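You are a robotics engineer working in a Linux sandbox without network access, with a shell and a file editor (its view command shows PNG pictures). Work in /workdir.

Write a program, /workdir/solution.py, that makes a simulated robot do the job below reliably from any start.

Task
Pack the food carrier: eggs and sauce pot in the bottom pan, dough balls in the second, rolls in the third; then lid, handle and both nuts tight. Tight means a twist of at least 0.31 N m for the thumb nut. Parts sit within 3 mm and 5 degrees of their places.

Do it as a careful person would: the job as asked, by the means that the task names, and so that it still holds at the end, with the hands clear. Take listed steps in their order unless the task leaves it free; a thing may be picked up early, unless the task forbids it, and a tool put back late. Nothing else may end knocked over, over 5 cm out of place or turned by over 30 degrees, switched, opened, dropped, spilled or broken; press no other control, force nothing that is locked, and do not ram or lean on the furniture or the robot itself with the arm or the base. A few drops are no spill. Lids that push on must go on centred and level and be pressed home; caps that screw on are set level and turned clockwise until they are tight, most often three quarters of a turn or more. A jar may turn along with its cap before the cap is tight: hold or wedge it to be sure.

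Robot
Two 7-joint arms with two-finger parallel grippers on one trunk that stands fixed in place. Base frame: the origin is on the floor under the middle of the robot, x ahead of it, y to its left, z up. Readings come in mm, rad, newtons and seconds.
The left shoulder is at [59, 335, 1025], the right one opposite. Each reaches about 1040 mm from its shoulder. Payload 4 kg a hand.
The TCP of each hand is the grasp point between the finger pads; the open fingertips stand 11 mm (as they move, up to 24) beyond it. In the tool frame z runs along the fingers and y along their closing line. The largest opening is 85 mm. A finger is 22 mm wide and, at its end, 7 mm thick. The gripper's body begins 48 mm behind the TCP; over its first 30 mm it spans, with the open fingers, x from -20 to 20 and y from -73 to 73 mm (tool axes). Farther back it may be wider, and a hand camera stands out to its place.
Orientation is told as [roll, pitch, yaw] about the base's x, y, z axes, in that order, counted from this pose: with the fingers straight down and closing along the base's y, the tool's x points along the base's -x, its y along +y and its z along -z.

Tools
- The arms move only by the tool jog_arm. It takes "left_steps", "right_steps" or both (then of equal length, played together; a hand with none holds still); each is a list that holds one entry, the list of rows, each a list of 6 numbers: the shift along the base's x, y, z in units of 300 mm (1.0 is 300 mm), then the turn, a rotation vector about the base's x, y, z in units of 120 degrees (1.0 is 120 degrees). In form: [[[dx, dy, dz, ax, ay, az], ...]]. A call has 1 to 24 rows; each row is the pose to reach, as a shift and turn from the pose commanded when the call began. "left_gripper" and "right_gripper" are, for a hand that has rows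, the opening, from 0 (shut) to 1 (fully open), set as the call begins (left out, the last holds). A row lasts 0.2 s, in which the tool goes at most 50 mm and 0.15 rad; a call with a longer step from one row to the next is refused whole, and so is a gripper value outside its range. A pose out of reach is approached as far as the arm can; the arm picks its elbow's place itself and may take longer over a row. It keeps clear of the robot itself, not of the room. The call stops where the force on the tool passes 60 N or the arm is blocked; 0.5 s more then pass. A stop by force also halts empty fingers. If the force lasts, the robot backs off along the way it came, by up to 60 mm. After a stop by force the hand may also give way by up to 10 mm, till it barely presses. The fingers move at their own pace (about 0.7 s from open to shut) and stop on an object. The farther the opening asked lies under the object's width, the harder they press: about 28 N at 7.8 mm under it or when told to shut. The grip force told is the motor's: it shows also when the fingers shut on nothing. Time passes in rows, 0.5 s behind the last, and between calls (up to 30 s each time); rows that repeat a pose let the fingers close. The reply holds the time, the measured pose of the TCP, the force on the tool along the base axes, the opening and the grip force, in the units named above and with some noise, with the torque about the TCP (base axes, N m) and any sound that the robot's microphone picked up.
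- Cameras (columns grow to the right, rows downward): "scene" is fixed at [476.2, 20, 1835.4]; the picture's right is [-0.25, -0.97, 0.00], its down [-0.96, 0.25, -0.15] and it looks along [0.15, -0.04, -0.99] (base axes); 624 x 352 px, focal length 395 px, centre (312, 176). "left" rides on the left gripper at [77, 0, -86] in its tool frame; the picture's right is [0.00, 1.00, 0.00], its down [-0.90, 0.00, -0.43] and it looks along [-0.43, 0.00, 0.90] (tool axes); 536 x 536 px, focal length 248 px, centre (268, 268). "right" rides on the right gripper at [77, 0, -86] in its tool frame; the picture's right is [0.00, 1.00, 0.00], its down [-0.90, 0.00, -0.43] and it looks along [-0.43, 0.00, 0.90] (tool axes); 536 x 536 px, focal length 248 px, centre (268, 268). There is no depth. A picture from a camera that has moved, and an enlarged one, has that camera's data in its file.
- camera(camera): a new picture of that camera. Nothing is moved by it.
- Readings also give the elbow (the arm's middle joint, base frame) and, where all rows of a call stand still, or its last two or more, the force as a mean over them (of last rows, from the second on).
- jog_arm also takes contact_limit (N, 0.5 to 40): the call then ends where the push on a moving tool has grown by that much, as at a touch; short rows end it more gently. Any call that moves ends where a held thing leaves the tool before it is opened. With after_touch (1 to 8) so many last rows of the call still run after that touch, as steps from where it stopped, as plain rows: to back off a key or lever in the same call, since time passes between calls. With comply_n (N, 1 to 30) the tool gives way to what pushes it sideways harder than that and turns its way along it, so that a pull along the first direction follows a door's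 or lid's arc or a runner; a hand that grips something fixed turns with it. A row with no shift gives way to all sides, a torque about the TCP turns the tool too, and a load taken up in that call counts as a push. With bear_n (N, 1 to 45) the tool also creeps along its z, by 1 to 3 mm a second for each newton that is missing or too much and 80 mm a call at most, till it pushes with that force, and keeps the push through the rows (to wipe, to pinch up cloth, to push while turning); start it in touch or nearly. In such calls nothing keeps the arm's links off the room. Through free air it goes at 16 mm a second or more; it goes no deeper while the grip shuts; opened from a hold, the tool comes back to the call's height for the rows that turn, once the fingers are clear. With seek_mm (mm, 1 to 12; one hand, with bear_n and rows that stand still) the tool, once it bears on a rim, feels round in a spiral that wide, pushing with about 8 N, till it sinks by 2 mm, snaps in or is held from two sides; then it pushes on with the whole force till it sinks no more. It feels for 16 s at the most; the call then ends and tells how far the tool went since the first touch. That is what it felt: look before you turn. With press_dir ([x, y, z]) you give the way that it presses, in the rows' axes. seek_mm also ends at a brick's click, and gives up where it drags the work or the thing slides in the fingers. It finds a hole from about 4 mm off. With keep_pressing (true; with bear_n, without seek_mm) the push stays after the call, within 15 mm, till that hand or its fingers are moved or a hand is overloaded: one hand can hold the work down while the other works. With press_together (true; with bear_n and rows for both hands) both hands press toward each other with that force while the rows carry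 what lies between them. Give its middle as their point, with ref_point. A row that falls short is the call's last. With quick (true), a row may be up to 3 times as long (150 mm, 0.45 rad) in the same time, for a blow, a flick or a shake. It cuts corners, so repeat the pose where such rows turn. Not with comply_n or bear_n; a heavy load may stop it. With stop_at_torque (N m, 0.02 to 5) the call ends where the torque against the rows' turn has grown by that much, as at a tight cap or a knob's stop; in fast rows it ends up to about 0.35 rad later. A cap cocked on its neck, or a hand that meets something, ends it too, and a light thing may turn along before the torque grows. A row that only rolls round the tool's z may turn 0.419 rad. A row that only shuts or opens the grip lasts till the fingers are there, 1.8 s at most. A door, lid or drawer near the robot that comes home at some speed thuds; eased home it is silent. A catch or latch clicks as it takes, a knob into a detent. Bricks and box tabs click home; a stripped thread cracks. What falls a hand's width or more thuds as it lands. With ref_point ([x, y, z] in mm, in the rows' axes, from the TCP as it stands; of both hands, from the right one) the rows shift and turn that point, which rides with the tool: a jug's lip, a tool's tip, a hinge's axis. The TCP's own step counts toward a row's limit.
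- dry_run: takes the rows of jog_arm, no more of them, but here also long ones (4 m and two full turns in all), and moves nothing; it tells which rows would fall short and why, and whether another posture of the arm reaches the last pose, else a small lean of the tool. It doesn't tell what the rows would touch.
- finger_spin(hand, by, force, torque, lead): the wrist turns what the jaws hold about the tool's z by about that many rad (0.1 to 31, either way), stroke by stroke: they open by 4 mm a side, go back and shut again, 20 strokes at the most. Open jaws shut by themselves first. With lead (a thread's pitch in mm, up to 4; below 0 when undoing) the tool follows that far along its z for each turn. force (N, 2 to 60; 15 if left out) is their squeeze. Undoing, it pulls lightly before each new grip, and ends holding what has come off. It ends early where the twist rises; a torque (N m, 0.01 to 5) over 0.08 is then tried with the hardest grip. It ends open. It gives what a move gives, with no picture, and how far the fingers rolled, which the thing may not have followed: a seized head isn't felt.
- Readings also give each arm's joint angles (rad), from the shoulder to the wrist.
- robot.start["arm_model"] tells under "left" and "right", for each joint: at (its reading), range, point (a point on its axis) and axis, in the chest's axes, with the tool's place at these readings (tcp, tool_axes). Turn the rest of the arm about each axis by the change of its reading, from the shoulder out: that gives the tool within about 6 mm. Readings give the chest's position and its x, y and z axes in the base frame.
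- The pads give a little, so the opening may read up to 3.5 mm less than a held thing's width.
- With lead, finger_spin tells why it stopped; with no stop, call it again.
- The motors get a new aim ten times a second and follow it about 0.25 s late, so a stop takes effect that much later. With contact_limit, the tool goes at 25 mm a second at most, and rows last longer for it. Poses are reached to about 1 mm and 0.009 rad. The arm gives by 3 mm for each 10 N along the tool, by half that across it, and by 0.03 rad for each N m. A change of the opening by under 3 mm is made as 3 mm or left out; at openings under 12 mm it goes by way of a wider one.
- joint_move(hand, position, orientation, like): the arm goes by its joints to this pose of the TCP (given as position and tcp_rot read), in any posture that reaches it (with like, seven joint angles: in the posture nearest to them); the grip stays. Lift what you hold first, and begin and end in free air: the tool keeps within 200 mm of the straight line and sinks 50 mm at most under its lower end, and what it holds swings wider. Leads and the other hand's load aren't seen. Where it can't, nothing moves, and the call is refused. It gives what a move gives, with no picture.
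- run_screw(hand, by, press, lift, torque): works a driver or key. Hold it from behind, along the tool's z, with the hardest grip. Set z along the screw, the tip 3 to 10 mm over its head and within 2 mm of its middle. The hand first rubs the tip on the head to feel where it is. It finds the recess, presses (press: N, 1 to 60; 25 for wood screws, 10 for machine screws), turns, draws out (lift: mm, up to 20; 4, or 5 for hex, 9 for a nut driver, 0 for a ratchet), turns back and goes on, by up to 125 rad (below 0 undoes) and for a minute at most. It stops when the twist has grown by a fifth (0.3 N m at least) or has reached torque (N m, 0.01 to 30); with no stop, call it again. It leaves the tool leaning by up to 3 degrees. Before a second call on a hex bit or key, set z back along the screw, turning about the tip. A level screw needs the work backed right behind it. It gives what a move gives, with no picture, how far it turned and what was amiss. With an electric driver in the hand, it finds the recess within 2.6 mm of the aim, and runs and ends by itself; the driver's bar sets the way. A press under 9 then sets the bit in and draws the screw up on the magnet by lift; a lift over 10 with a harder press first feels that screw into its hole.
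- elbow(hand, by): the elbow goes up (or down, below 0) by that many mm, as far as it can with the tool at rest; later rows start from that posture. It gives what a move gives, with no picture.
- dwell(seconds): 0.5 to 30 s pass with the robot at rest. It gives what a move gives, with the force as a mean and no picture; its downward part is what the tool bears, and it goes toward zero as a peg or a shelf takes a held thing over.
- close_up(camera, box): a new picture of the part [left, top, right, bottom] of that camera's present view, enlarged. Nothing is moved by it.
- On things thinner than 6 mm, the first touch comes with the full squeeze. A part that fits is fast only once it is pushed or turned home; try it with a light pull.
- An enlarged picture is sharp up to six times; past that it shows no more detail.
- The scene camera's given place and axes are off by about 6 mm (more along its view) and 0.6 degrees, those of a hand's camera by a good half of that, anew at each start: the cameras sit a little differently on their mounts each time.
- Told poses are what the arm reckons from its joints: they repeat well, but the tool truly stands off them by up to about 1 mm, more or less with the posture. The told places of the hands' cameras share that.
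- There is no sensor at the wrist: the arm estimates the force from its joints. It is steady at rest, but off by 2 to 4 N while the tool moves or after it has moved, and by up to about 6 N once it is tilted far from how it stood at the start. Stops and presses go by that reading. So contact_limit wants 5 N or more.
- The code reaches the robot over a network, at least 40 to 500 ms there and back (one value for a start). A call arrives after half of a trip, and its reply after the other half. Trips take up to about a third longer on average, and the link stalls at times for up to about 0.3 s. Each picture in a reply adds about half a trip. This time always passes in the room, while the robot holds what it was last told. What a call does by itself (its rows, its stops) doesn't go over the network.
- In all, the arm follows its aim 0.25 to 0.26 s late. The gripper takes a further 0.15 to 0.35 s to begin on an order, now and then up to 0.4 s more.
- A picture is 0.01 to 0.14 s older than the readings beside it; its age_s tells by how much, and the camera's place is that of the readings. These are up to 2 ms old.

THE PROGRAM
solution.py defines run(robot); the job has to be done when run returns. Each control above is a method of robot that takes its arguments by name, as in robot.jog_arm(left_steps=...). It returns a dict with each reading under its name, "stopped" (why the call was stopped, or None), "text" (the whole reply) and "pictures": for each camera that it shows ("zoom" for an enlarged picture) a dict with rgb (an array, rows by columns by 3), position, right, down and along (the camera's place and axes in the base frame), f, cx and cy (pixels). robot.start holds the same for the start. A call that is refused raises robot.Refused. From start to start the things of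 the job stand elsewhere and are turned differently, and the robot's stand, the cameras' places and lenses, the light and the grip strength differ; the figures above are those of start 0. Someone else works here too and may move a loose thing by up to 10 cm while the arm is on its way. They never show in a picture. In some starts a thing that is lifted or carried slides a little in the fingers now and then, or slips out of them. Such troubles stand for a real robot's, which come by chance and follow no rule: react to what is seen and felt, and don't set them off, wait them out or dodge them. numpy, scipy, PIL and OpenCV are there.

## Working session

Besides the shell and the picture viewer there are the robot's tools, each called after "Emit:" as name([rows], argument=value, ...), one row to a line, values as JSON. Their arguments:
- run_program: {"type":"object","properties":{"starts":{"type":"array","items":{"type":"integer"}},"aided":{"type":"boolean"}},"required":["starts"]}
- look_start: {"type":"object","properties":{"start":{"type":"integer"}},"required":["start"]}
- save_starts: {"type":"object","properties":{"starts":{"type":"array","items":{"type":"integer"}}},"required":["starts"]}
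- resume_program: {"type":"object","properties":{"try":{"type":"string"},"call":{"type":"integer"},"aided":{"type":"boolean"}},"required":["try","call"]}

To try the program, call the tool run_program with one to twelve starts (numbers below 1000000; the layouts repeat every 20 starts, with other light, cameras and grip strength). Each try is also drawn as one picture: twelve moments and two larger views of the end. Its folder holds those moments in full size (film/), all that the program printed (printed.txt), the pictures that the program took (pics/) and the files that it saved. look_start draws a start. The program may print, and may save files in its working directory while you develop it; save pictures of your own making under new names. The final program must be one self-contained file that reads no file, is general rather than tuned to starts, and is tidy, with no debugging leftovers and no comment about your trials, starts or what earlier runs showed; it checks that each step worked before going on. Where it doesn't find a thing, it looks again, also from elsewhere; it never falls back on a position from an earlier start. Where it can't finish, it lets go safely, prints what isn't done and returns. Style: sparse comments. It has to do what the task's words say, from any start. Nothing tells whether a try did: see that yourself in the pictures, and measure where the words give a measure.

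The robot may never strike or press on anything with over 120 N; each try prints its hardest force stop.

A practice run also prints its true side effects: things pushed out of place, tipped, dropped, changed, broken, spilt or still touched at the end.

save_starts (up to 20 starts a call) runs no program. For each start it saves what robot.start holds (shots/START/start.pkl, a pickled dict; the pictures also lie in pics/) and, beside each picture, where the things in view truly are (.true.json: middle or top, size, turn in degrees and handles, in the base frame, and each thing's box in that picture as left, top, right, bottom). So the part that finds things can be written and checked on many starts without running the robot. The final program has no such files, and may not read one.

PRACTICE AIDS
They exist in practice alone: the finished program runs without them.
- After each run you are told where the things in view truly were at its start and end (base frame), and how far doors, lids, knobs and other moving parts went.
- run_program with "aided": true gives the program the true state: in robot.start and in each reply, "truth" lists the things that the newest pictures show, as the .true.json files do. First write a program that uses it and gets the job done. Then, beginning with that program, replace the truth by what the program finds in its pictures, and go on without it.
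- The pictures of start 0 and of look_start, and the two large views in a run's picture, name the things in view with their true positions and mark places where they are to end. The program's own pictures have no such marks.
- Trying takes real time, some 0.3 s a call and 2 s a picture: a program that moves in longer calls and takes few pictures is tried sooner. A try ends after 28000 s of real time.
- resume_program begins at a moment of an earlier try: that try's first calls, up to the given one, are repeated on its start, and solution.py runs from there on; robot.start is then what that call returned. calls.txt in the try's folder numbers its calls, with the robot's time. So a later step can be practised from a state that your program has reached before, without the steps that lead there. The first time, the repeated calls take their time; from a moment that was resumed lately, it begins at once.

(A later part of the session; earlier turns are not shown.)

View /workdir/runs/002_start12/pics/000_scene.png

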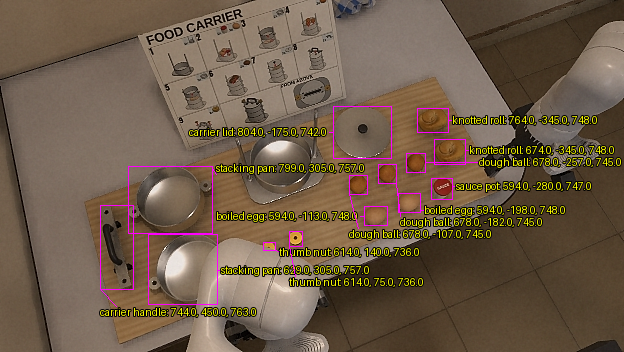

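```bash
cd /workdir; cat > tmp/tab.py <<'E'
import json, pickle, numpy as np
from collections import defaultdict
for i in range(20):
    things={}
    for c in ['scene','left','right']:
        for t in json.load(open(f'shots/{i}/pics/000_{c}.true.json'))['things']:
            things[(t['name'],tuple(t['centre']))]=t
    s=pickle.load(open(f'shots/{i}/start.pkl','rb'))
    print(i,'chest',s['chest position'],'L',s['left_position'],'R',s['right_position'], 'f',s['pictures']['left']['f'],s['pictures']['right']['f'], s['pictures']['scene']['position'],len(things))
    out=[]
    for t in sorted(things.values(),key=lambda t:(t['name'],t['centre'][1])):
        p=t['centre']
        out.append(f"{t['name'].split()[-1]}({p[0]:.0f},{p[1]:.0f},{p[2]:.0f},{t['yaw']:.0f})")
    print('    ',' '.join(out))
E
python3 tmp/tab.py
```

```text
0 chest [0.1, -0.1, 1024.8] L [514.1, 177.8, 1041.4] R [479.0, -257.2, 1045.1] f 248.2 248.2 [ 476.2   20.  1835.4] 16
     egg(594,-198,748,-88) egg(594,-113,748,-88) pan(789,40,839,-90) handle(744,450,763,0) lid(804,-175,742,-90) board(714,40,725,-90) ball(678,-257,745,-84) ball(678,-182,745,-84) ball(678,-107,745,-84) roll(674,-345,748,-90) roll(764,-345,748,-90) pot(594,-280,747,-90) pan(629,305,757,-90) pan(799,305,757,-90) nut(614,75,736,-90) nut(614,140,736,-90)
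1 chest [-0.2, -0.1, 1024.9] L [524.0, 143.8, 1035.7] R [481.2, -252.6, 1069.3] f 248.2 248.2 [ 461.5  -52.4 1829.1] 16
     egg(594,-198,748,-88) egg(594,-113,748,-88) pan(789,40,839,-90) handle(744,450,763,0) lid(804,-175,742,-90) board(714,40,725,-90) ball(678,-257,745,-84) ball(678,-182,745,-84) ball(678,-107,745,-84) roll(674,-345,748,-90) roll(764,-345,748,-90) pot(594,-280,747,-90) pan(629,305,757,-90) pan(799,305,757,-90) nut(614,75,736,-90) nut(614,140,736,-90)
2 chest [-0.1, -0.0, 1024.6] L [506.0, 198.3, 1054.0] R [494.7, -225.2, 1061.5] f 248.2 248.2 [ 441.1  -55.2 1827.6] 16
     egg(594,-198,748,-88) egg(594,-113,748,-88) pan(789,40,839,-90) handle(744,450,763,0) lid(804,-175,742,-90) board(714,40,725,-90) ball(678,-257,745,-84) ball(678,-182,745,-84) ball(678,-107,745,-84) roll(674,-345,748,-90) roll(764,-345,748,-90) pot(594,-280,747,-90) pan(629,305,757,-90) pan(799,305,757,-90) nut(614,75,736,-90) nut(614,140,736,-90)
3 chest [0.1, -0.0, 1024.9] L [429.6, 162.9, 1056.4] R [414.5, -198.6, 1085.0] f 248.2 248.2 [ 364.6 -541.6 1584.2] 14
     egg(594,-198,748,-88) egg(594,-113,748,-88) handle(744,450,763,0) lid(804,-175,742,-90) ball(678,-257,745,-84) ball(678,-182,745,-84) ball(678,-107,745,-84) roll(674,-345,748,-90) roll(764,-345,748,-90) pot(594,-280,747,-90) pan(629,305,757,-90) pan(799,305,757,-90) nut(614,75,736,-90) nut(614,140,736,-90)
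4 chest [-0.1, 0.1, 1024.8] L [438.2, 138.2, 1061.5] R [471.1, -271.5, 1023.9] f 248.2 248.2 [ 406.7 -442.4 1678.5] 15
     egg(594,-198,748,-88) egg(594,-113,748,-88) handle(744,450,763,0) lid(804,-175,742,-90) board(714,40,725,-90) ball(678,-257,745,-84) ball(678,-182,745,-84) ball(678,-107,745,-84) roll(674,-345,748,-90) roll(764,-345,748,-90) pot(594,-280,747,-90) pan(629,305,757,-90) pan(799,305,757,-90) nut(614,75,736,-90) nut(614,140,736,-90)
5 chest [-0.1, 0.0, 1024.7] L [440.1, 135.0, 1074.4] R [559.6, -285.1, 981.1] f 248.2 248.2 [ 412.1  -48.4 1812.7] 15
     egg(594,-198,748,-88) egg(594,-113,748,-88) handle(744,450,763,0) lid(804,-175,742,-90) board(714,40,725,-90) ball(678,-257,745,-84) ball(678,-182,745,-84) ball(678,-107,745,-84) roll(674,-345,748,-90) roll(764,-345,748,-90) pot(594,-280,747,-90) pan(629,305,757,-90) pan(799,305,757,-90) nut(614,75,736,-90) nut(614,140,736,-90)
6 chest [0.0, 0.0, 1024.8] L [442.9, 126.3, 1047.8] R [500.1, -211.9, 1011.2] f 248.2 248.2 [ 470.8  -38.2 1830.5] 15
     egg(594,-198,748,-88) egg(594,-113,748,-88) handle(744,450,763,0) lid(804,-175,742,-90) board(714,40,725,-90) ball(678,-257,745,-84) ball(678,-182,745,-84) ball(678,-107,745,-84) roll(674,-345,748,-90) roll(764,-345,748,-90) pot(594,-280,747,-90) pan(629,305,757,-90) pan(799,305,757,-90) nut(614,75,736,-90) nut(614,140,736,-90)
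7 chest [0.2, 0.0, 1024.8] L [506.0, 197.4, 979.8] R [490.4, -236.4, 989.9] f 248.2 248.2 [ 288.1 -703.3 1361.1] 16
     egg(594,-198,748,-88) egg(594,-113,748,-88) pan(789,40,839,-90) handle(744,450,763,0) lid(804,-175,742,-90) board(714,40,725,-90) ball(678,-257,745,-84) ball(678,-182,745,-84) ball(678,-107,745,-84) roll(674,-345,748,-90) roll(764,-345,748,-90) pot(594,-280,747,-90) pan(629,305,757,-90) pan(799,305,757,-90) nut(614,75,736,-90) nut(614,140,736,-90)
8 chest [0.1, -0.0, 1024.9] L [502.2, 207.7, 1014.5] R [473.6, -266.7, 1058.8] f 248.2 248.2 [  -5.7 -823.8 2207.4] 16
     egg(594,-198,748,-88) egg(594,-113,748,-88) pan(789,40,839,-90) handle(744,450,763,0) lid(804,-175,742,-90) board(714,40,725,-90) ball(678,-257,745,-84) ball(678,-182,745,-84) ball(678,-107,745,-84) roll(674,-345,748,-90) roll(764,-345,748,-90) pot(594,-280,747,-90) pan(629,305,757,-90) pan(799,305,757,-90) nut(614,75,736,-90) nut(614,140,736,-90)
9 chest [-0.0, 0.1, 1025.0] L [441.3, 128.3, 1079.0] R [489.6, -235.4, 1032.4] f 248.2 248.2 [ 266.4 -612.8 1464.7] 14
     egg(594,-198,748,-88) egg(594,-113,748,-88) handle(744,450,763,0) lid(804,-175,742,-90) ball(678,-257,745,-84) ball(678,-182,745,-84) ball(678,-107,745,-84) roll(674,-345,748,-90) roll(764,-345,748,-90) pot(594,-280,747,-90) pan(629,305,757,-90) pan(799,305,757,-90) nut(614,75,736,-90) nut(614,140,736,-90)
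10 chest [0.2, 0.1, 1024.7] L [494.7, 224.9, 1053.7] R [471.9, -269.6, 1019.6] f 248.2 248.2 [ 465.7   43.3 1836.2] 15
     egg(594,-198,748,-88) egg(594,-113,748,-88) handle(744,450,763,0) lid(804,-175,742,-90) board(714,40,725,-90) ball(678,-257,745,-84) ball(678,-182,745,-84) ball(678,-107,745,-84) roll(674,-345,748,-90) roll(764,-345,748,-90) pot(594,-280,747,-90) pan(629,305,757,-90) pan(799,305,757,-90) nut(614,75,736,-90) nut(614,140,736,-90)
11 chest [-0.1, -0.0, 1024.9] L [433.4, 154.1, 1082.7] R [499.9, -299.1, 1015.7] f 248.2 248.2 [  239.9 -1011.1  1536.4] 14
     egg(594,-198,748,-88) egg(594,-113,748,-88) handle(744,450,763,0) lid(804,-175,742,-90) ball(678,-257,745,-84) ball(678,-182,745,-84) ball(678,-107,745,-84) roll(674,-345,748,-90) roll(764,-345,748,-90) pot(594,-280,747,-90) pan(629,305,757,-90) pan(799,305,757,-90) nut(614,75,736,-90) nut(614,140,736,-90)
12 chest [0.1, -0.0, 1024.7] L [429.8, 162.8, 1054.4] R [535.2, -326.8, 992.8] f 248.2 248.2 [ 357.9  150.2 1802. ] 14
     egg(594,-198,748,-88) egg(594,-113,748,-88) handle(744,450,763,0) lid(804,-175,742,-90) ball(678,-257,745,-84) ball(678,-182,745,-84) ball(678,-107,745,-84) roll(674,-345,748,-90) roll(764,-345,748,-90) pot(594,-280,747,-90) pan(629,305,757,-90) pan(799,305,757,-90) nut(614,75,736,-90) nut(614,140,736,-90)
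13 chest [-0.0, -0.0, 1024.9] L [520.5, 156.8, 985.7] R [474.3, -265.6, 1009.6] f 248.2 248.2 [  50.2 -857.5 1602.3] 16
     egg(594,-198,748,-88) egg(594,-113,748,-88) pan(789,40,839,-90) handle(744,450,763,0) lid(804,-175,742,-90) board(714,40,725,-90) ball(678,-257,745,-84) ball(678,-182,745,-84) ball(678,-107,745,-84) roll(674,-345,748,-90) roll(764,-345,748,-90) pot(594,-280,747,-90) pan(629,305,757,-90) pan(799,305,757,-90) nut(614,75,736,-90) nut(614,140,736,-90)
14 chest [-0.0, -0.0, 1024.7] L [434.1, 153.0, 1049.9] R [501.6, -210.0, 1045.0] f 248.2 248.2 [ 132.6 -975.2 1531.9] 15
     egg(594,-198,748,-88) egg(594,-113,748,-88) handle(744,450,763,0) lid(804,-175,742,-90) board(714,40,725,-90) ball(678,-257,745,-84) ball(678,-182,745,-84) ball(678,-107,745,-84) roll(674,-345,748,-90) roll(764,-345,748,-90) pot(594,-280,747,-90) pan(629,305,757,-90) pan(799,305,757,-90) nut(614,75,736,-90) nut(614,140,736,-90)
15 chest [-0.1, -0.1, 1024.7] L [520.9, 153.3, 1000.3] R [479.7, -255.4, 1053.7] f 248.2 248.2 [  42.2 -780.1 2271.6] 16
     egg(594,-198,748,-88) egg(594,-113,748,-88) pan(789,40,839,-90) handle(744,450,763,0) lid(804,-175,742,-90) board(714,40,725,-90) ball(678,-257,745,-84) ball(678,-182,745,-84) ball(678,-107,745,-84) roll(674,-345,748,-90) roll(764,-345,748,-90) pot(594,-280,747,-90) pan(629,305,757,-90) pan(799,305,757,-90) nut(614,75,736,-90) nut(614,140,736,-90)
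16 chest [0.0, 0.2, 1024.8] L [500.2, 212.1, 1060.3] R [503.6, -205.5, 979.0] f 248.2 248.2 [ 264.4 -620.2 1475.1] 16
     egg(594,-198,748,-88) egg(594,-113,748,-88) pan(789,40,839,-90) handle(744,450,763,0) lid(804,-175,742,-90) board(714,40,725,-90) ball(678,-257,745,-84) ball(678,-182,745,-84) ball(678,-107,745,-84) roll(674,-345,748,-90) roll(764,-345,748,-90) pot(594,-280,747,-90) pan(629,305,757,-90) pan(799,305,757,-90) nut(614,75,736,-90) nut(614,140,736,-90)
17 chest [-0.1, -0.0, 1024.9] L [440.5, 131.6, 1051.8] R [461.4, -288.1, 1036.3] f 248.2 248.2 [ 417.1 -606.  1545.4] 15
     egg(594,-198,748,-88) egg(594,-113,748,-88) handle(744,450,763,0) lid(804,-175,742,-90) board(714,40,725,-90) ball(678,-257,745,-84) ball(678,-182,745,-84) ball(678,-107,745,-84) roll(674,-345,748,-90) roll(764,-345,748,-90) pot(594,-280,747,-90) pan(629,305,757,-90) pan(799,305,757,-90) nut(614,75,736,-90) nut(614,140,736,-90)
18 chest [-0.1, -0.1, 1024.8] L [520.2, 155.7, 995.4] R [475.7, -263.8, 1019.2] f 248.2 248.2 [ 128.3 -968.6 1518.6] 16
     egg(594,-198,748,-88) egg(594,-113,748,-88) pan(789,40,839,-90) handle(744,450,763,0) lid(804,-175,742,-90) board(714,40,725,-90) ball(678,-257,745,-84) ball(678,-182,745,-84) ball(678,-107,745,-84) roll(674,-345,748,-90) roll(764,-345,748,-90) pot(594,-280,747,-90) pan(629,305,757,-90) pan(799,305,757,-90) nut(614,75,736,-90) nut(614,140,736,-90)
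19 chest [-0.0, 0.0, 1024.7] L [430.9, 161.7, 1057.7] R [410.2, -206.9, 1084.7] f 248.2 248.2 [ 339.  -592.9 1535.6] 14
     egg(594,-198,748,-88) egg(594,-113,748,-88) handle(744,450,763,0) lid(804,-175,742,-90) ball(678,-257,745,-84) ball(678,-182,745,-84) ball(678,-107,745,-84) roll(674,-345,748,-90) roll(764,-345,748,-90) pot(594,-280,747,-90) pan(629,305,757,-90) pan(799,305,757,-90) nut(614,75,736,-90) nut(614,140,736,-90)
```

```bash
cd /workdir; mkdir -p dev; cat > dev/base.py <<'E'
import numpy as np, cv2, pickle
from scipy.spatial.transform import Rotation as Rot

DOWN = np.diag([-1.0, 1.0, -1.0])

def rot_of(rpy):
    return Rot.from_euler('xyz', rpy).as_matrix() @ DOWN

def ori(yaw=0.0, pitch=0.0, roll=0.0):
    return rot_of(np.radians([roll, pitch, yaw]))

class Arm:
    def __init__(self, robot, side):
        self.robot, self.side = robot, side
        self.take(robot.start)
        self.p = self.pos.copy(); self.R = self.rot.copy()
    def take(self, r):
        s = self.side
        self.r = r
        self.pos = np.array(r[s + '_position'], float)
        self.rot = rot_of(r[s + '_tcp_rot'])
        self.force = np.array(r[s + '_ft_force'], float)
        self.gap = r[s + '_finger_gap']
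    def go(self, p=None, R=None, grip=None, step=40.0, astep=0.12, hold=0, **kw):
        p = self.p if p is None else np.array(p, float)
        R = self.R if R is None else R
        while True:
            d = p - self.p
            w = Rot.from_matrix(R @ self.R.T).as_rotvec()
            n = max(1, int(np.ceil(np.linalg.norm(d) / step)), int(np.ceil(np.linalg.norm(w) / astep)))
            m = min(n, 24 - hold)
            rows = [list(np.r_[d / 300, w / np.radians(120)] * (i + 1) / n) for i in range(m)]
            rows += [rows[-1]] * hold
            a = {self.side + '_steps': [[[float(x) for x in r] for r in rows]]}
            if grip is not None:
                a[self.side + '_gripper'] = float(np.clip(grip / 85, 0, 1))
            r = self.robot.jog_arm(**a, **kw)
            self.take(r)
            if r['stopped']:
                print('stopped', r['stopped'])
                self.p = self.pos.copy(); self.R = self.rot.copy()
                return r
            self.p = self.p + d * m / n
            self.R = Rot.from_rotvec(w * m / n).as_matrix() @ self.R
            if m == n:
                return r
E
cat dev/base.py > solution.py; cat >> solution.py <<'E'

def run(robot):
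    import time
    L, R = Arm(robot, 'left'), Arm(robot, 'right')
    print([m for m in dir(robot) if not m.startswith('_')])
    r = R.go([450, -350, 1100], ori())
    print(r.keys(), r['pictures'].keys()); print(r['text'])
    r = L.go([700, 40, 1080], ori(0, -10))
    print(r['text'])
    r = robot.camera(camera='left'); print(r.keys(), r['pictures'].keys()); print(r['text'])
    r = L.go([760, 40, 1080], ori(0, -40))
    r = robot.camera(camera='left')
    r = robot.close_up(camera='left', box=[134, 134, 402, 402]); print(r.keys(), r['pictures'].keys()); print(r['text'])
    print({k:(v if k!='rgb' else v.shape) for k,v in r['pictures']['zoom'].items()})
    r = L.go([650, 40, 950], ori(0, -35))
    r = robot.camera(camera='left')
    r = L.go([650, 305, 950], ori(0, 0))
    r = L.go([650, 305, 850], ori(0, 0))
    r = robot.camera(camera='left')
    r = L.go([730, 440, 860], ori(0, 0))
    r = robot.camera(camera='left')
    r = L.go([620, 110, 860], ori(0, 0))
    r = L.go([620, 110, 790], ori(0, 0))
    r = robot.camera(camera='left')
    r = R.go([650, -230, 880], ori())
    r = robot.camera(camera='right')
    r = R.go([790, -180, 830], ori())
    r = robot.camera(camera='right')
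E
```

```text
(no output)
```

Emit:
run_program(starts=[0], aided=true)

```text
start 0: the program ran to its end; ended at 31 s after 20 calls; force stops 0; side effects: none; picture: runs/003_start0/film.png
truly, at the start (base frame, mm): stacking pan middle [629.0, 305.0, 757.0], turned -90.0 degrees; stacking pan middle [799.0, 305.0, 757.0], turned -90.0 degrees; boiled egg middle [594.0, -113.0, 748.0], turned -88.0 degrees; boiled egg middle [594.0, -198.0, 748.0], turned -88.0 degrees; sauce pot middle [594.0, -280.0, 747.0], turned -90.0 degrees; dough ball middle [678.0, -107.0, 745.0], turned -84.0 degrees; dough ball middle [678.0, -182.0, 745.0], turned -84.0 degrees; dough ball middle [678.0, -257.0, 745.0], turned -84.0 degrees; knotted roll middle [674.0, -345.0, 748.0], turned -90.0 degrees; knotted roll middle [764.0, -345.0, 748.0], turned -90.0 degrees; carrier lid middle [804.0, -175.0, 742.0], turned -90.0 degrees; carrier handle middle [744.0, 450.0, 763.0], turned 0.0 degrees; thumb nut middle [614.0, 140.0, 736.0], turned -90.0 degrees; thumb nut middle [614.0, 75.0, 736.0], turned -90.0 degrees; carrier parts board middle [714.0, 40.0, 725.0], turned -90.0 degrees; bottom pan middle [789.0, 40.0, 839.0], turned -90.0 degrees
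truly, at the end (base frame, mm): stacking pan middle [629.0, 305.0, 757.0], turned -90.0 degrees; stacking pan middle [799.0, 305.0, 757.0], turned -90.0 degrees; boiled egg middle [594.0, -113.0, 748.0], turned -88.0 degrees; boiled egg middle [594.0, -198.0, 748.0], turned -88.0 degrees; sauce pot middle [594.0, -280.0, 747.0], turned -90.0 degrees; dough ball middle [678.0, -107.0, 745.0], turned -84.0 degrees; dough ball middle [678.0, -182.0, 745.0], turned -84.0 degrees; dough ball middle [678.0, -257.0, 745.0], turned -84.0 degrees; knotted roll middle [674.0, -345.0, 748.0], turned -90.0 degrees; knotted roll middle [764.0, -345.0, 748.0], turned -90.0 degrees; carrier lid middle [804.0, -175.0, 742.0], turned -90.0 degrees; carrier handle middle [744.0, 450.0, 763.0], turned 0.0 degrees; thumb nut middle [614.0, 140.0, 736.0], turned -90.0 degrees; thumb nut middle [614.0, 75.0, 736.0], turned -90.0 degrees; carrier parts board middle [714.0, 40.0, 725.0], turned -90.0 degrees; bottom pan middle [789.0, 40.0, 839.0], turned -90.0 degrees
p_force', 'left_joint angles', 'left_elbow', 'right_position', 'right_tcp_rot', 'right_ft_force', 'right_moment', 'right_finger_gap', 'right_grip_force', 'right_joint angles', 'right_elbow', "right joints allow a turn about the tool's z of", 'chest position', 'chest axes', 'truth', 'pictures']) dict_keys([])
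time_s: 1.5
left_position: [514.1, 177.5, 1041.4]
left_tcp_rot: [0.0, -0.002, 0.002]
left_ft_force: [-0.2, -0.5, -0.2]
left_moment: [-0.09, -0.16, 0.14]
left_finger_gap: 85.2
left_grip_force: 0.0
left_joint angles: [-0.262, 0.634, -1.091, 1.319, 0.555, 1.506, 2.365]
left_elbow: [293.9, 402.0, 1367.0]
right_position: [449.6, -349.9, 1100.2]
right_tcp_rot: [0.001, -0.003, -0.002]
right_ft_force: [-0.7, -1.9, 0.1]
right_moment: [0.38, -0.08, -0.06]
right_finger_gap: 85.2
right_grip_force: 0.1
right_joint angles: [-0.935, 0.545, -1.491, 1.454, 0.543, 1.625, 2.634]
right_elbow: [176.9, -508.0, 1388.0]
right joints allow a turn about the tool's z of: [6.283, -0.873]
chest position: [0.1, -0.1, 1024.8]
chest axes: [[1.0, -0.0001, 0.0], [0.0001, 1.0, 0.0], [0.0, 0.0, 1.0]]
time_s: 4.2
left_position: [689.9, 46.4, 1076.7]
left_tcp_rot: [-0.003, -0.171, 0.002]
left_ft_force: [-1.0, 0.4, -1.6]
left_moment: [-0.2, -0.18, 0.19]
left_finger_gap: 85.2
left_grip_force: 0.1
left_joint angles: [0.452, 1.07, -0.798, 0.023, 0.867, 1.901, 2.702]
left_elbow: [392.9, 176.0, 1230.9]
left hand out of reach, approached as far as the arm can: row 6 (row 6: joint 4 at its end (1 is at the shoulder); short by 12.0 mm and 0.0 rad)
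right_position: [449.7, -349.6, 1100.0]
right_tcp_rot: [0.0, -0.002, -0.002]
right_ft_force: [-0.8, -2.0, 0.1]
right_moment: [0.31, -0.08, -0.03]
right_finger_gap: 85.2
right_grip_force: 0.1
right_joint angles: [-0.93, 0.545, -1.487, 1.452, 0.545, 1.627, 2.632]
right_elbow: [178.0, -507.0, 1387.9]
left joints allow a turn about the tool's z of: [0.349, -5.76]
chest position: [0.1, -0.1, 1024.8]
chest axes: [[1.0, 0.0, 0.0], [0.0, 1.0, 0.0], [0.0, 0.0, 1.0]]
dict_keys(['stopped', 'text', 'taken', 'truth', 'pictures']) dict_keys(['left'])
taken
dict_keys(['stopped', 'text', '2.00 times; it has an f, cx and cy of its own', 'truth', 'pictures']) dict_keys(['zoom'])
2.00 times; it has an f, cx and cy of its own
{'position': array([ 638.4,   47.3, 1094.9]), 'right': array([ 8.e-04,  1.e+00, -2.e-03]), 'down': array([0.415 , 0.0015, 0.9098]), 'along': array([ 0.9098, -0.0016, -0.415 ]), 'f': 496.4, 'cx': 268.0, 'cy': 268.0, 'age_s': 0.102, 'rgb': (536, 536, 3)}
```

```bash
cd /workdir; ls -R runs/003_start0 | head -80; head -c 1200 runs/003_start0/printed.txt; cat runs/003_start0/calls.txt | cut -c1-250
```

```text
runs/003_start0:
calls.txt
film
film.png
pics
printed.txt
solution.py

runs/003_start0/film:
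00_0s.png
01_0s.png
02_7s.png
03_7s.png
04_14s.png
05_14s.png
06_21s.png
07_21s.png
08_27s.png
09_27s.png
10_31s.png
11_31s.png

runs/003_start0/pics:
000_left.json
000_left.png
000_right.json
000_right.png
000_scene.json
000_scene.png
003_left.json
003_left.png
006_left.json
006_left.png
007_zoom.json
007_zoom.png
009_left.json
009_left.png
013_left.json
013_left.png
015_left.json
015_left.png
019_left.json
019_left.png
022_right.json
022_right.png
024_right.json
024_right.png
['Refused', 'start']
dict_keys(['stopped', 'text', 'time_s', 'left_position', 'left_tcp_rot', 'left_ft_force', 'left_moment', 'left_finger_gap', 'left_grip_force', 'left_joint angles', 'left_elbow', 'right_position', 'right_tcp_rot', 'right_ft_force', 'right_moment', 'right_finger_gap', 'right_grip_force', 'right_joint angles', 'right_elbow', "right joints allow a turn about the tool's z of", 'chest position', 'chest axes', 'truth', 'pictures']) dict_keys([])
time_s: 1.5
left_position: [514.1, 177.5, 1041.4]
left_tcp_rot: [0.0, -0.002, 0.002]
left_ft_force: [-0.2, -0.5, -0.2]
left_moment: [-0.09, -0.16, 0.14]
left_finger_gap: 85.2
left_grip_force: 0.0
left_joint angles: [-0.262, 0.634, -1.091, 1.319, 0.555, 1.506, 2.365]
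left_elbow: [293.9, 402.0, 1367.0]
right_position: [449.6, -349.9, 1100.2]
right_tcp_rot: [0.001, -0.003, -0.002]
right_ft_force: [-0.7, -1.9, 0.1]
right_moment: [0.38, -0.08, -0.06]
right_finger_gap: 85.2
right_grip_force: 0.1
right_joint angles: [-0.935, 0.545, -1.491, 1.454, 0.543, 1.625, 2.634]
right_elbow: [176.9, -508.0, 1388.0]
right joints allow a turn about the tool's z of: [6.283, -0.873]
chest position: [0.1, -0.1, 1024.8]
chest axes: [[1.0, -0.0001, 0.01 1.5 s jog_arm
2 4.2 s jog_arm
3 4.8 s camera
4 7.4 s jog_arm
5 7.9 s camera
6 8.6 s close_up
7 10.7 s jog_arm
8 11.2 s camera
9 13.8 s jog_arm
10 15.3 s jog_arm
11 15.8 s camera
12 18.0 s jog_arm
13 18.5 s camera
14 21.4 s jog_arm
15 22.9 s jog_arm
16 23.4 s camera
17 27.1 s jog_arm
18 27.5 s camera
19 30.3 s jog_arm
20 30.7 s camera
```

```bash
cd /workdir; cat > dev/mont.py <<'E'
import sys
from PIL import Image, ImageDraw
def mont(files, out, cols=3, size=None):
    ims=[Image.open(f).convert('RGB') for f in files]
    if size: ims=[im.resize((size, int(im.size[1]*size/im.size[0])), Image.LANCZOS) for im in ims]
    w=max(i.size[0] for i in ims); h=max(i.size[1] for i in ims)
    W=Image.new('RGB',(w*min(cols,len(ims)),h*((len(ims)+cols-1)//cols)))
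    d=ImageDraw.Draw(W)
    for k,(im,f) in enumerate(zip(ims,files)):
        W.paste(im,((k%cols)*w,(k//cols)*h)); d.text(((k%cols)*w+3,(k//cols)*h+3),f.split('/')[-1],fill=(0,255,0))
    W.save(out)
if __name__=='__main__':
    mont(sys.argv[4:], sys.argv[1], int(sys.argv[2]), int(sys.argv[3]) or None)
E
python3 dev/mont.py tmp/m.png 3 0 $(ls runs/003_start0/pics/*.png | grep -v 000_)
```

```text
(no output)
```

View /workdir/tmp/m.png

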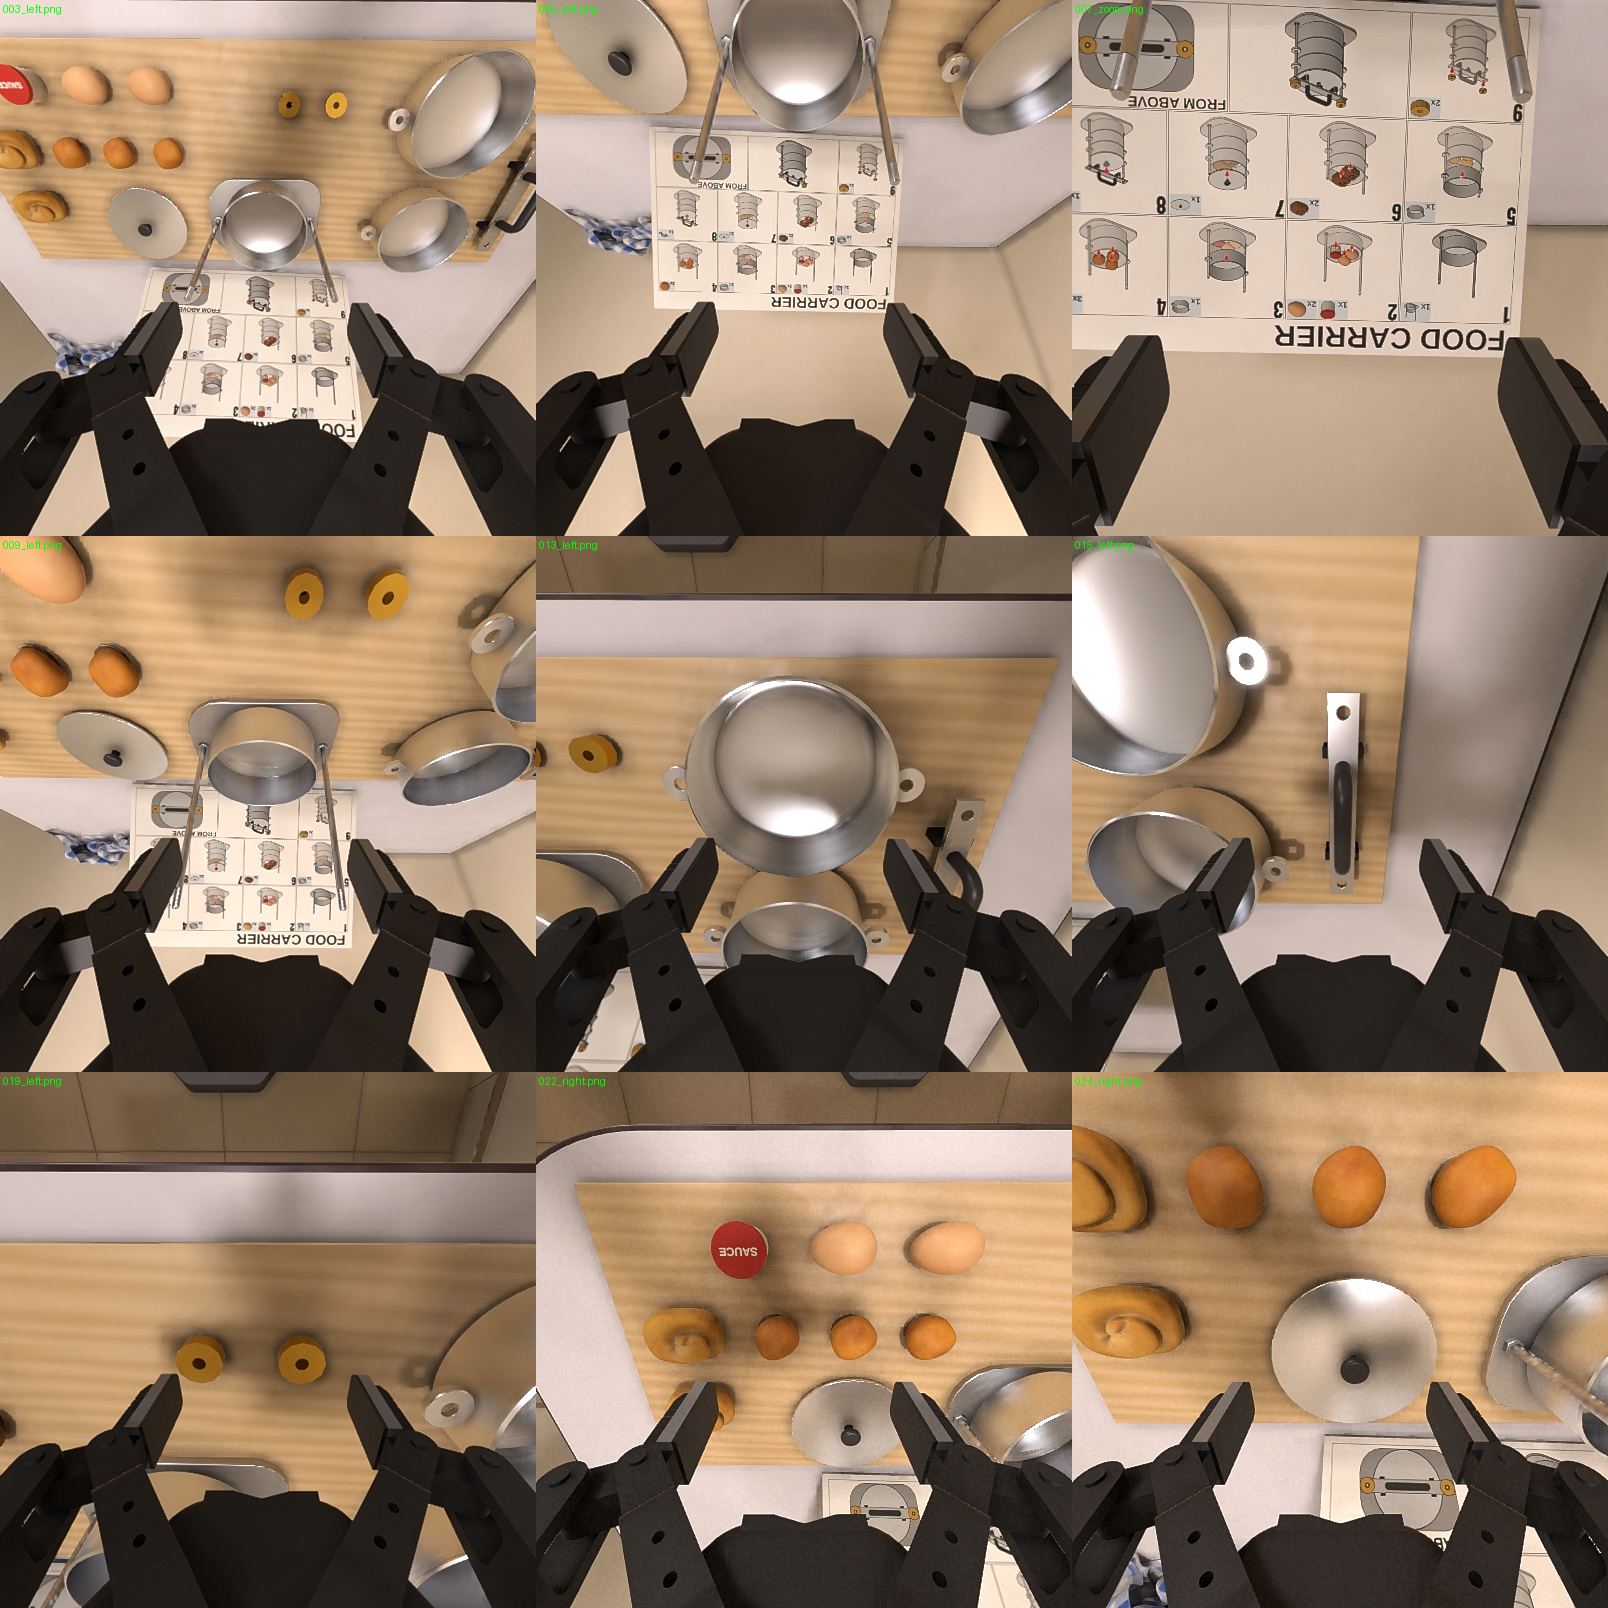

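```bash
cd /workdir; cat > dev/kin.py <<'E'
import numpy as np, pickle
from scipy.spatial.transform import Rotation as Rot
s0=pickle.load(open('/workdir/shots/0/start.pkl','rb'))
class Kin:
    def __init__(s, side, start=s0):
        m=start['arm_model'][side]
        s.at=np.array(m['at']); s.lim=np.array(m['range']); s.pt=np.array(m['point'])+start['chest position']; s.ax=np.array(m['axis']); s.ax/=np.linalg.norm(s.ax,axis=1)[:,None]
        s.tcp=np.array(m['tcp'])+start['chest position']; s.R=np.array(m['tool_axes']).T
    def fk(s,q):
        R=np.eye(3); t=np.zeros(3); P=[];A=[]
        for i in range(7):
            P.append(R@s.pt[i]+t); A.append(R@s.ax[i])
            Ri=Rot.from_rotvec(s.ax[i]*(q[i]-s.at[i])).as_matrix()
            t=t+R@(s.pt[i]-Ri@s.pt[i]); R=R@Ri
        return R@s.tcp+t, R@s.R, np.array(P), np.array(A)
if __name__=='__main__':
    for side in ['left','right']:
        k=Kin(side); q=k.at.copy(); 
        for j4 in [0.035,0.2,0.4,0.6,0.8]:
            q[3]=j4; p,R,P,A=k.fk(q)
            print(side,j4,np.linalg.norm(P[5]-P[1]), np.linalg.norm(p-P[5]),P[1])
E
python3 dev/kin.py
cat dev/base.py > solution.py; cat >> solution.py <<'E'

def zoom(robot, arm, X, k):
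    c = arm.pos + arm.rot @ [77, 0, -86]
    v = arm.rot.T @ (np.array(X, float) - c)
    z = v @ [-0.4316, 0, 0.9021]
    u, w = 268 + 248.2 * v[1] / z, 268 + 248.2 * (v @ [-0.9021, 0, -0.4316]) / z
    h = 268 / k
    u, w = np.clip(u, h, 536 - h), np.clip(w, h, 536 - h)
    return robot.close_up(camera=arm.side, box=[float(u - h), float(w - h), float(u + h), float(w + h)])

def run(robot):
    L, R = Arm(robot, 'left'), Arm(robot, 'right')
    r = R.go([450, -350, 1100], ori())
    L.go([760, 40, 1080], ori(0, -40))
    for X in ([900, 130, 770], [900, -20, 770], [970, 130, 870], [970, -20, 870]):
        zoom(robot, L, X, 4)
    L.go([700, 100, 980], ori(0, -55))
    zoom(robot, L, [789, 123, 935], 6)
    L.go([640, 60, 850], ori(0, -55))
    zoom(robot, L, [789, 40, 770], 2.5)
    zoom(robot, L, [789, 123, 750], 6)
    L.go([600, 100, 900], ori(0, -55))
    L.go([520, 250, 850], ori(0, -55))
    L.go([500, 250, 790], ori(0, -55))
    zoom(robot, L, [629, 305, 760], 1.8)
    zoom(robot, L, [629, 222, 780], 5)
    zoom(robot, L, [614, 140, 736], 6)
    L.go([520, 250, 950], ori(0, -20))
    L.go([700, 330, 950], ori(0, -20))
    L.go([744, 380, 860], ori(80, -30))
    zoom(robot, L, [744, 450, 760], 1.5)
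    zoom(robot, L, [690, 450, 750], 4)
    L.go([700, 330, 950], ori(0, -20))
    L.go([700, 450, 950], ori(0, -20))
    L.go([620, 450, 830], ori(0, -45))
    zoom(robot, L, [700, 450, 750], 3)
    R.go([600, -175, 950], ori(0, -45))
    R.go([700, -175, 810], ori(0, -55))
    zoom(robot, R, [804, -175, 740], 2.5)
    R.go([600, -175, 900], ori(0, -45))
    R.go([480, -250, 800], ori(0, -55))
    zoom(robot, R, [594, -240, 745], 2.5)
    zoom(robot, R, [674, -300, 745], 2.5)
    R.go([480, -250, 950], ori(0, -25))
E
```

```text
left 0.035 734.9717492739136 309.50021001608405 [  58.7  335.1 1024.8]
left 0.2 731.081988502771 309.50021001608405 [  58.7  335.1 1024.8]
left 0.4 719.8496163154549 309.50021001608405 [  58.7  335.1 1024.8]
left 0.6 701.5907335834157 309.50021001608405 [  58.7  335.1 1024.8]
left 0.8 676.5011726009137 309.50021001608405 [  58.7  335.1 1024.8]
right 0.035 735.0896194915065 309.5004038769579 [  57.1 -334.5 1024.8]
right 0.2 731.1576214840101 309.5004038769578 [  57.1 -334.5 1024.8]
right 0.4 719.8734677113446 309.50040387695776 [  57.1 -334.5 1024.8]
right 0.6 701.5626870086237 309.50040387695793 [  57.1 -334.5 1024.8]
right 0.8 676.4216797405627 309.50040387695776 [  57.1 -334.5 1024.8]
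```

Emit:
run_program(starts=[0])

```text
start 0: the program ran to its end; ended at 51 s after 34 calls; force stops 0; side effects: none; picture: runs/004_start0/film.png
truly, at the start (base frame, mm): stacking pan middle [629.0, 305.0, 757.0], turned -90.0 degrees; stacking pan middle [799.0, 305.0, 757.0], turned -90.0 degrees; boiled egg middle [594.0, -113.0, 748.0], turned -88.0 degrees; boiled egg middle [594.0, -198.0, 748.0], turned -88.0 degrees; sauce pot middle [594.0, -280.0, 747.0], turned -90.0 degrees; dough ball middle [678.0, -107.0, 745.0], turned -84.0 degrees; dough ball middle [678.0, -182.0, 745.0], turned -84.0 degrees; dough ball middle [678.0, -257.0, 745.0], turned -84.0 degrees; knotted roll middle [674.0, -345.0, 748.0], turned -90.0 degrees; knotted roll middle [764.0, -345.0, 748.0], turned -90.0 degrees; carrier lid middle [804.0, -175.0, 742.0], turned -90.0 degrees; carrier handle middle [744.0, 450.0, 763.0], turned 0.0 degrees; thumb nut middle [614.0, 140.0, 736.0], turned -90.0 degrees; thumb nut middle [614.0, 75.0, 736.0], turned -90.0 degrees; carrier parts board middle [714.0, 40.0, 725.0], turned -90.0 degrees; bottom pan middle [789.0, 40.0, 839.0], turned -90.0 degrees
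truly, at the end (base frame, mm): stacking pan middle [629.0, 305.0, 757.0], turned -90.0 degrees; stacking pan middle [799.0, 305.0, 757.0], turned -90.0 degrees; boiled egg middle [594.0, -113.0, 748.0], turned -88.0 degrees; boiled egg middle [594.0, -198.0, 748.0], turned -88.0 degrees; sauce pot middle [594.0, -280.0, 747.0], turned -90.0 degrees; dough ball middle [678.0, -107.0, 745.0], turned -84.0 degrees; dough ball middle [678.0, -182.0, 745.0], turned -84.0 degrees; dough ball middle [678.0, -257.0, 745.0], turned -84.0 degrees; knotted roll middle [674.0, -345.0, 748.0], turned -90.0 degrees; knotted roll middle [764.0, -345.0, 748.0], turned -90.0 degrees; carrier lid middle [804.0, -175.0, 742.0], turned -90.0 degrees; carrier handle middle [744.0, 450.0, 763.0], turned 0.0 degrees; thumb nut middle [614.0, 140.0, 736.0], turned -90.0 degrees; thumb nut middle [614.0, 75.0, 736.0], turned -90.0 degrees; carrier parts board middle [714.0, 40.0, 725.0], turned -90.0 degrees; bottom pan middle [789.0, 40.0, 839.0], turned -90.0 degrees
stopped stopped in row 2 (left hand): the arm was blocked (upper arm on something outside); the commanded pose is now the measured one
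```

```bash
cd /workdir; d=$(ls -d runs/* | tail -1); ls $d/pics/*.png; f=($(ls $d/pics/*.png | grep -v 000_)); python3 dev/mont.py tmp/m.png 3 0 ${f[@]:0:9}; python3 dev/mont.py tmp/m2.png 3 0 ${f[@]:9:9}
```

```text
runs/004_start0/pics/000_left.png
runs/004_start0/pics/000_right.png
runs/004_start0/pics/000_scene.png
runs/004_start0/pics/003_zoom.png
runs/004_start0/pics/004_zoom.png
runs/004_start0/pics/006_zoom.png
runs/004_start0/pics/007_zoom.png
runs/004_start0/pics/009_zoom.png
runs/004_start0/pics/012_zoom.png
runs/004_start0/pics/013_zoom.png
runs/004_start0/pics/018_zoom.png
runs/004_start0/pics/019_zoom.png
runs/004_start0/pics/020_zoom.png
runs/004_start0/pics/026_zoom.png
runs/004_start0/pics/027_zoom.png
runs/004_start0/pics/032_zoom.png
runs/004_start0/pics/036_zoom.png
runs/004_start0/pics/040_zoom.png
runs/004_start0/pics/041_zoom.png
```

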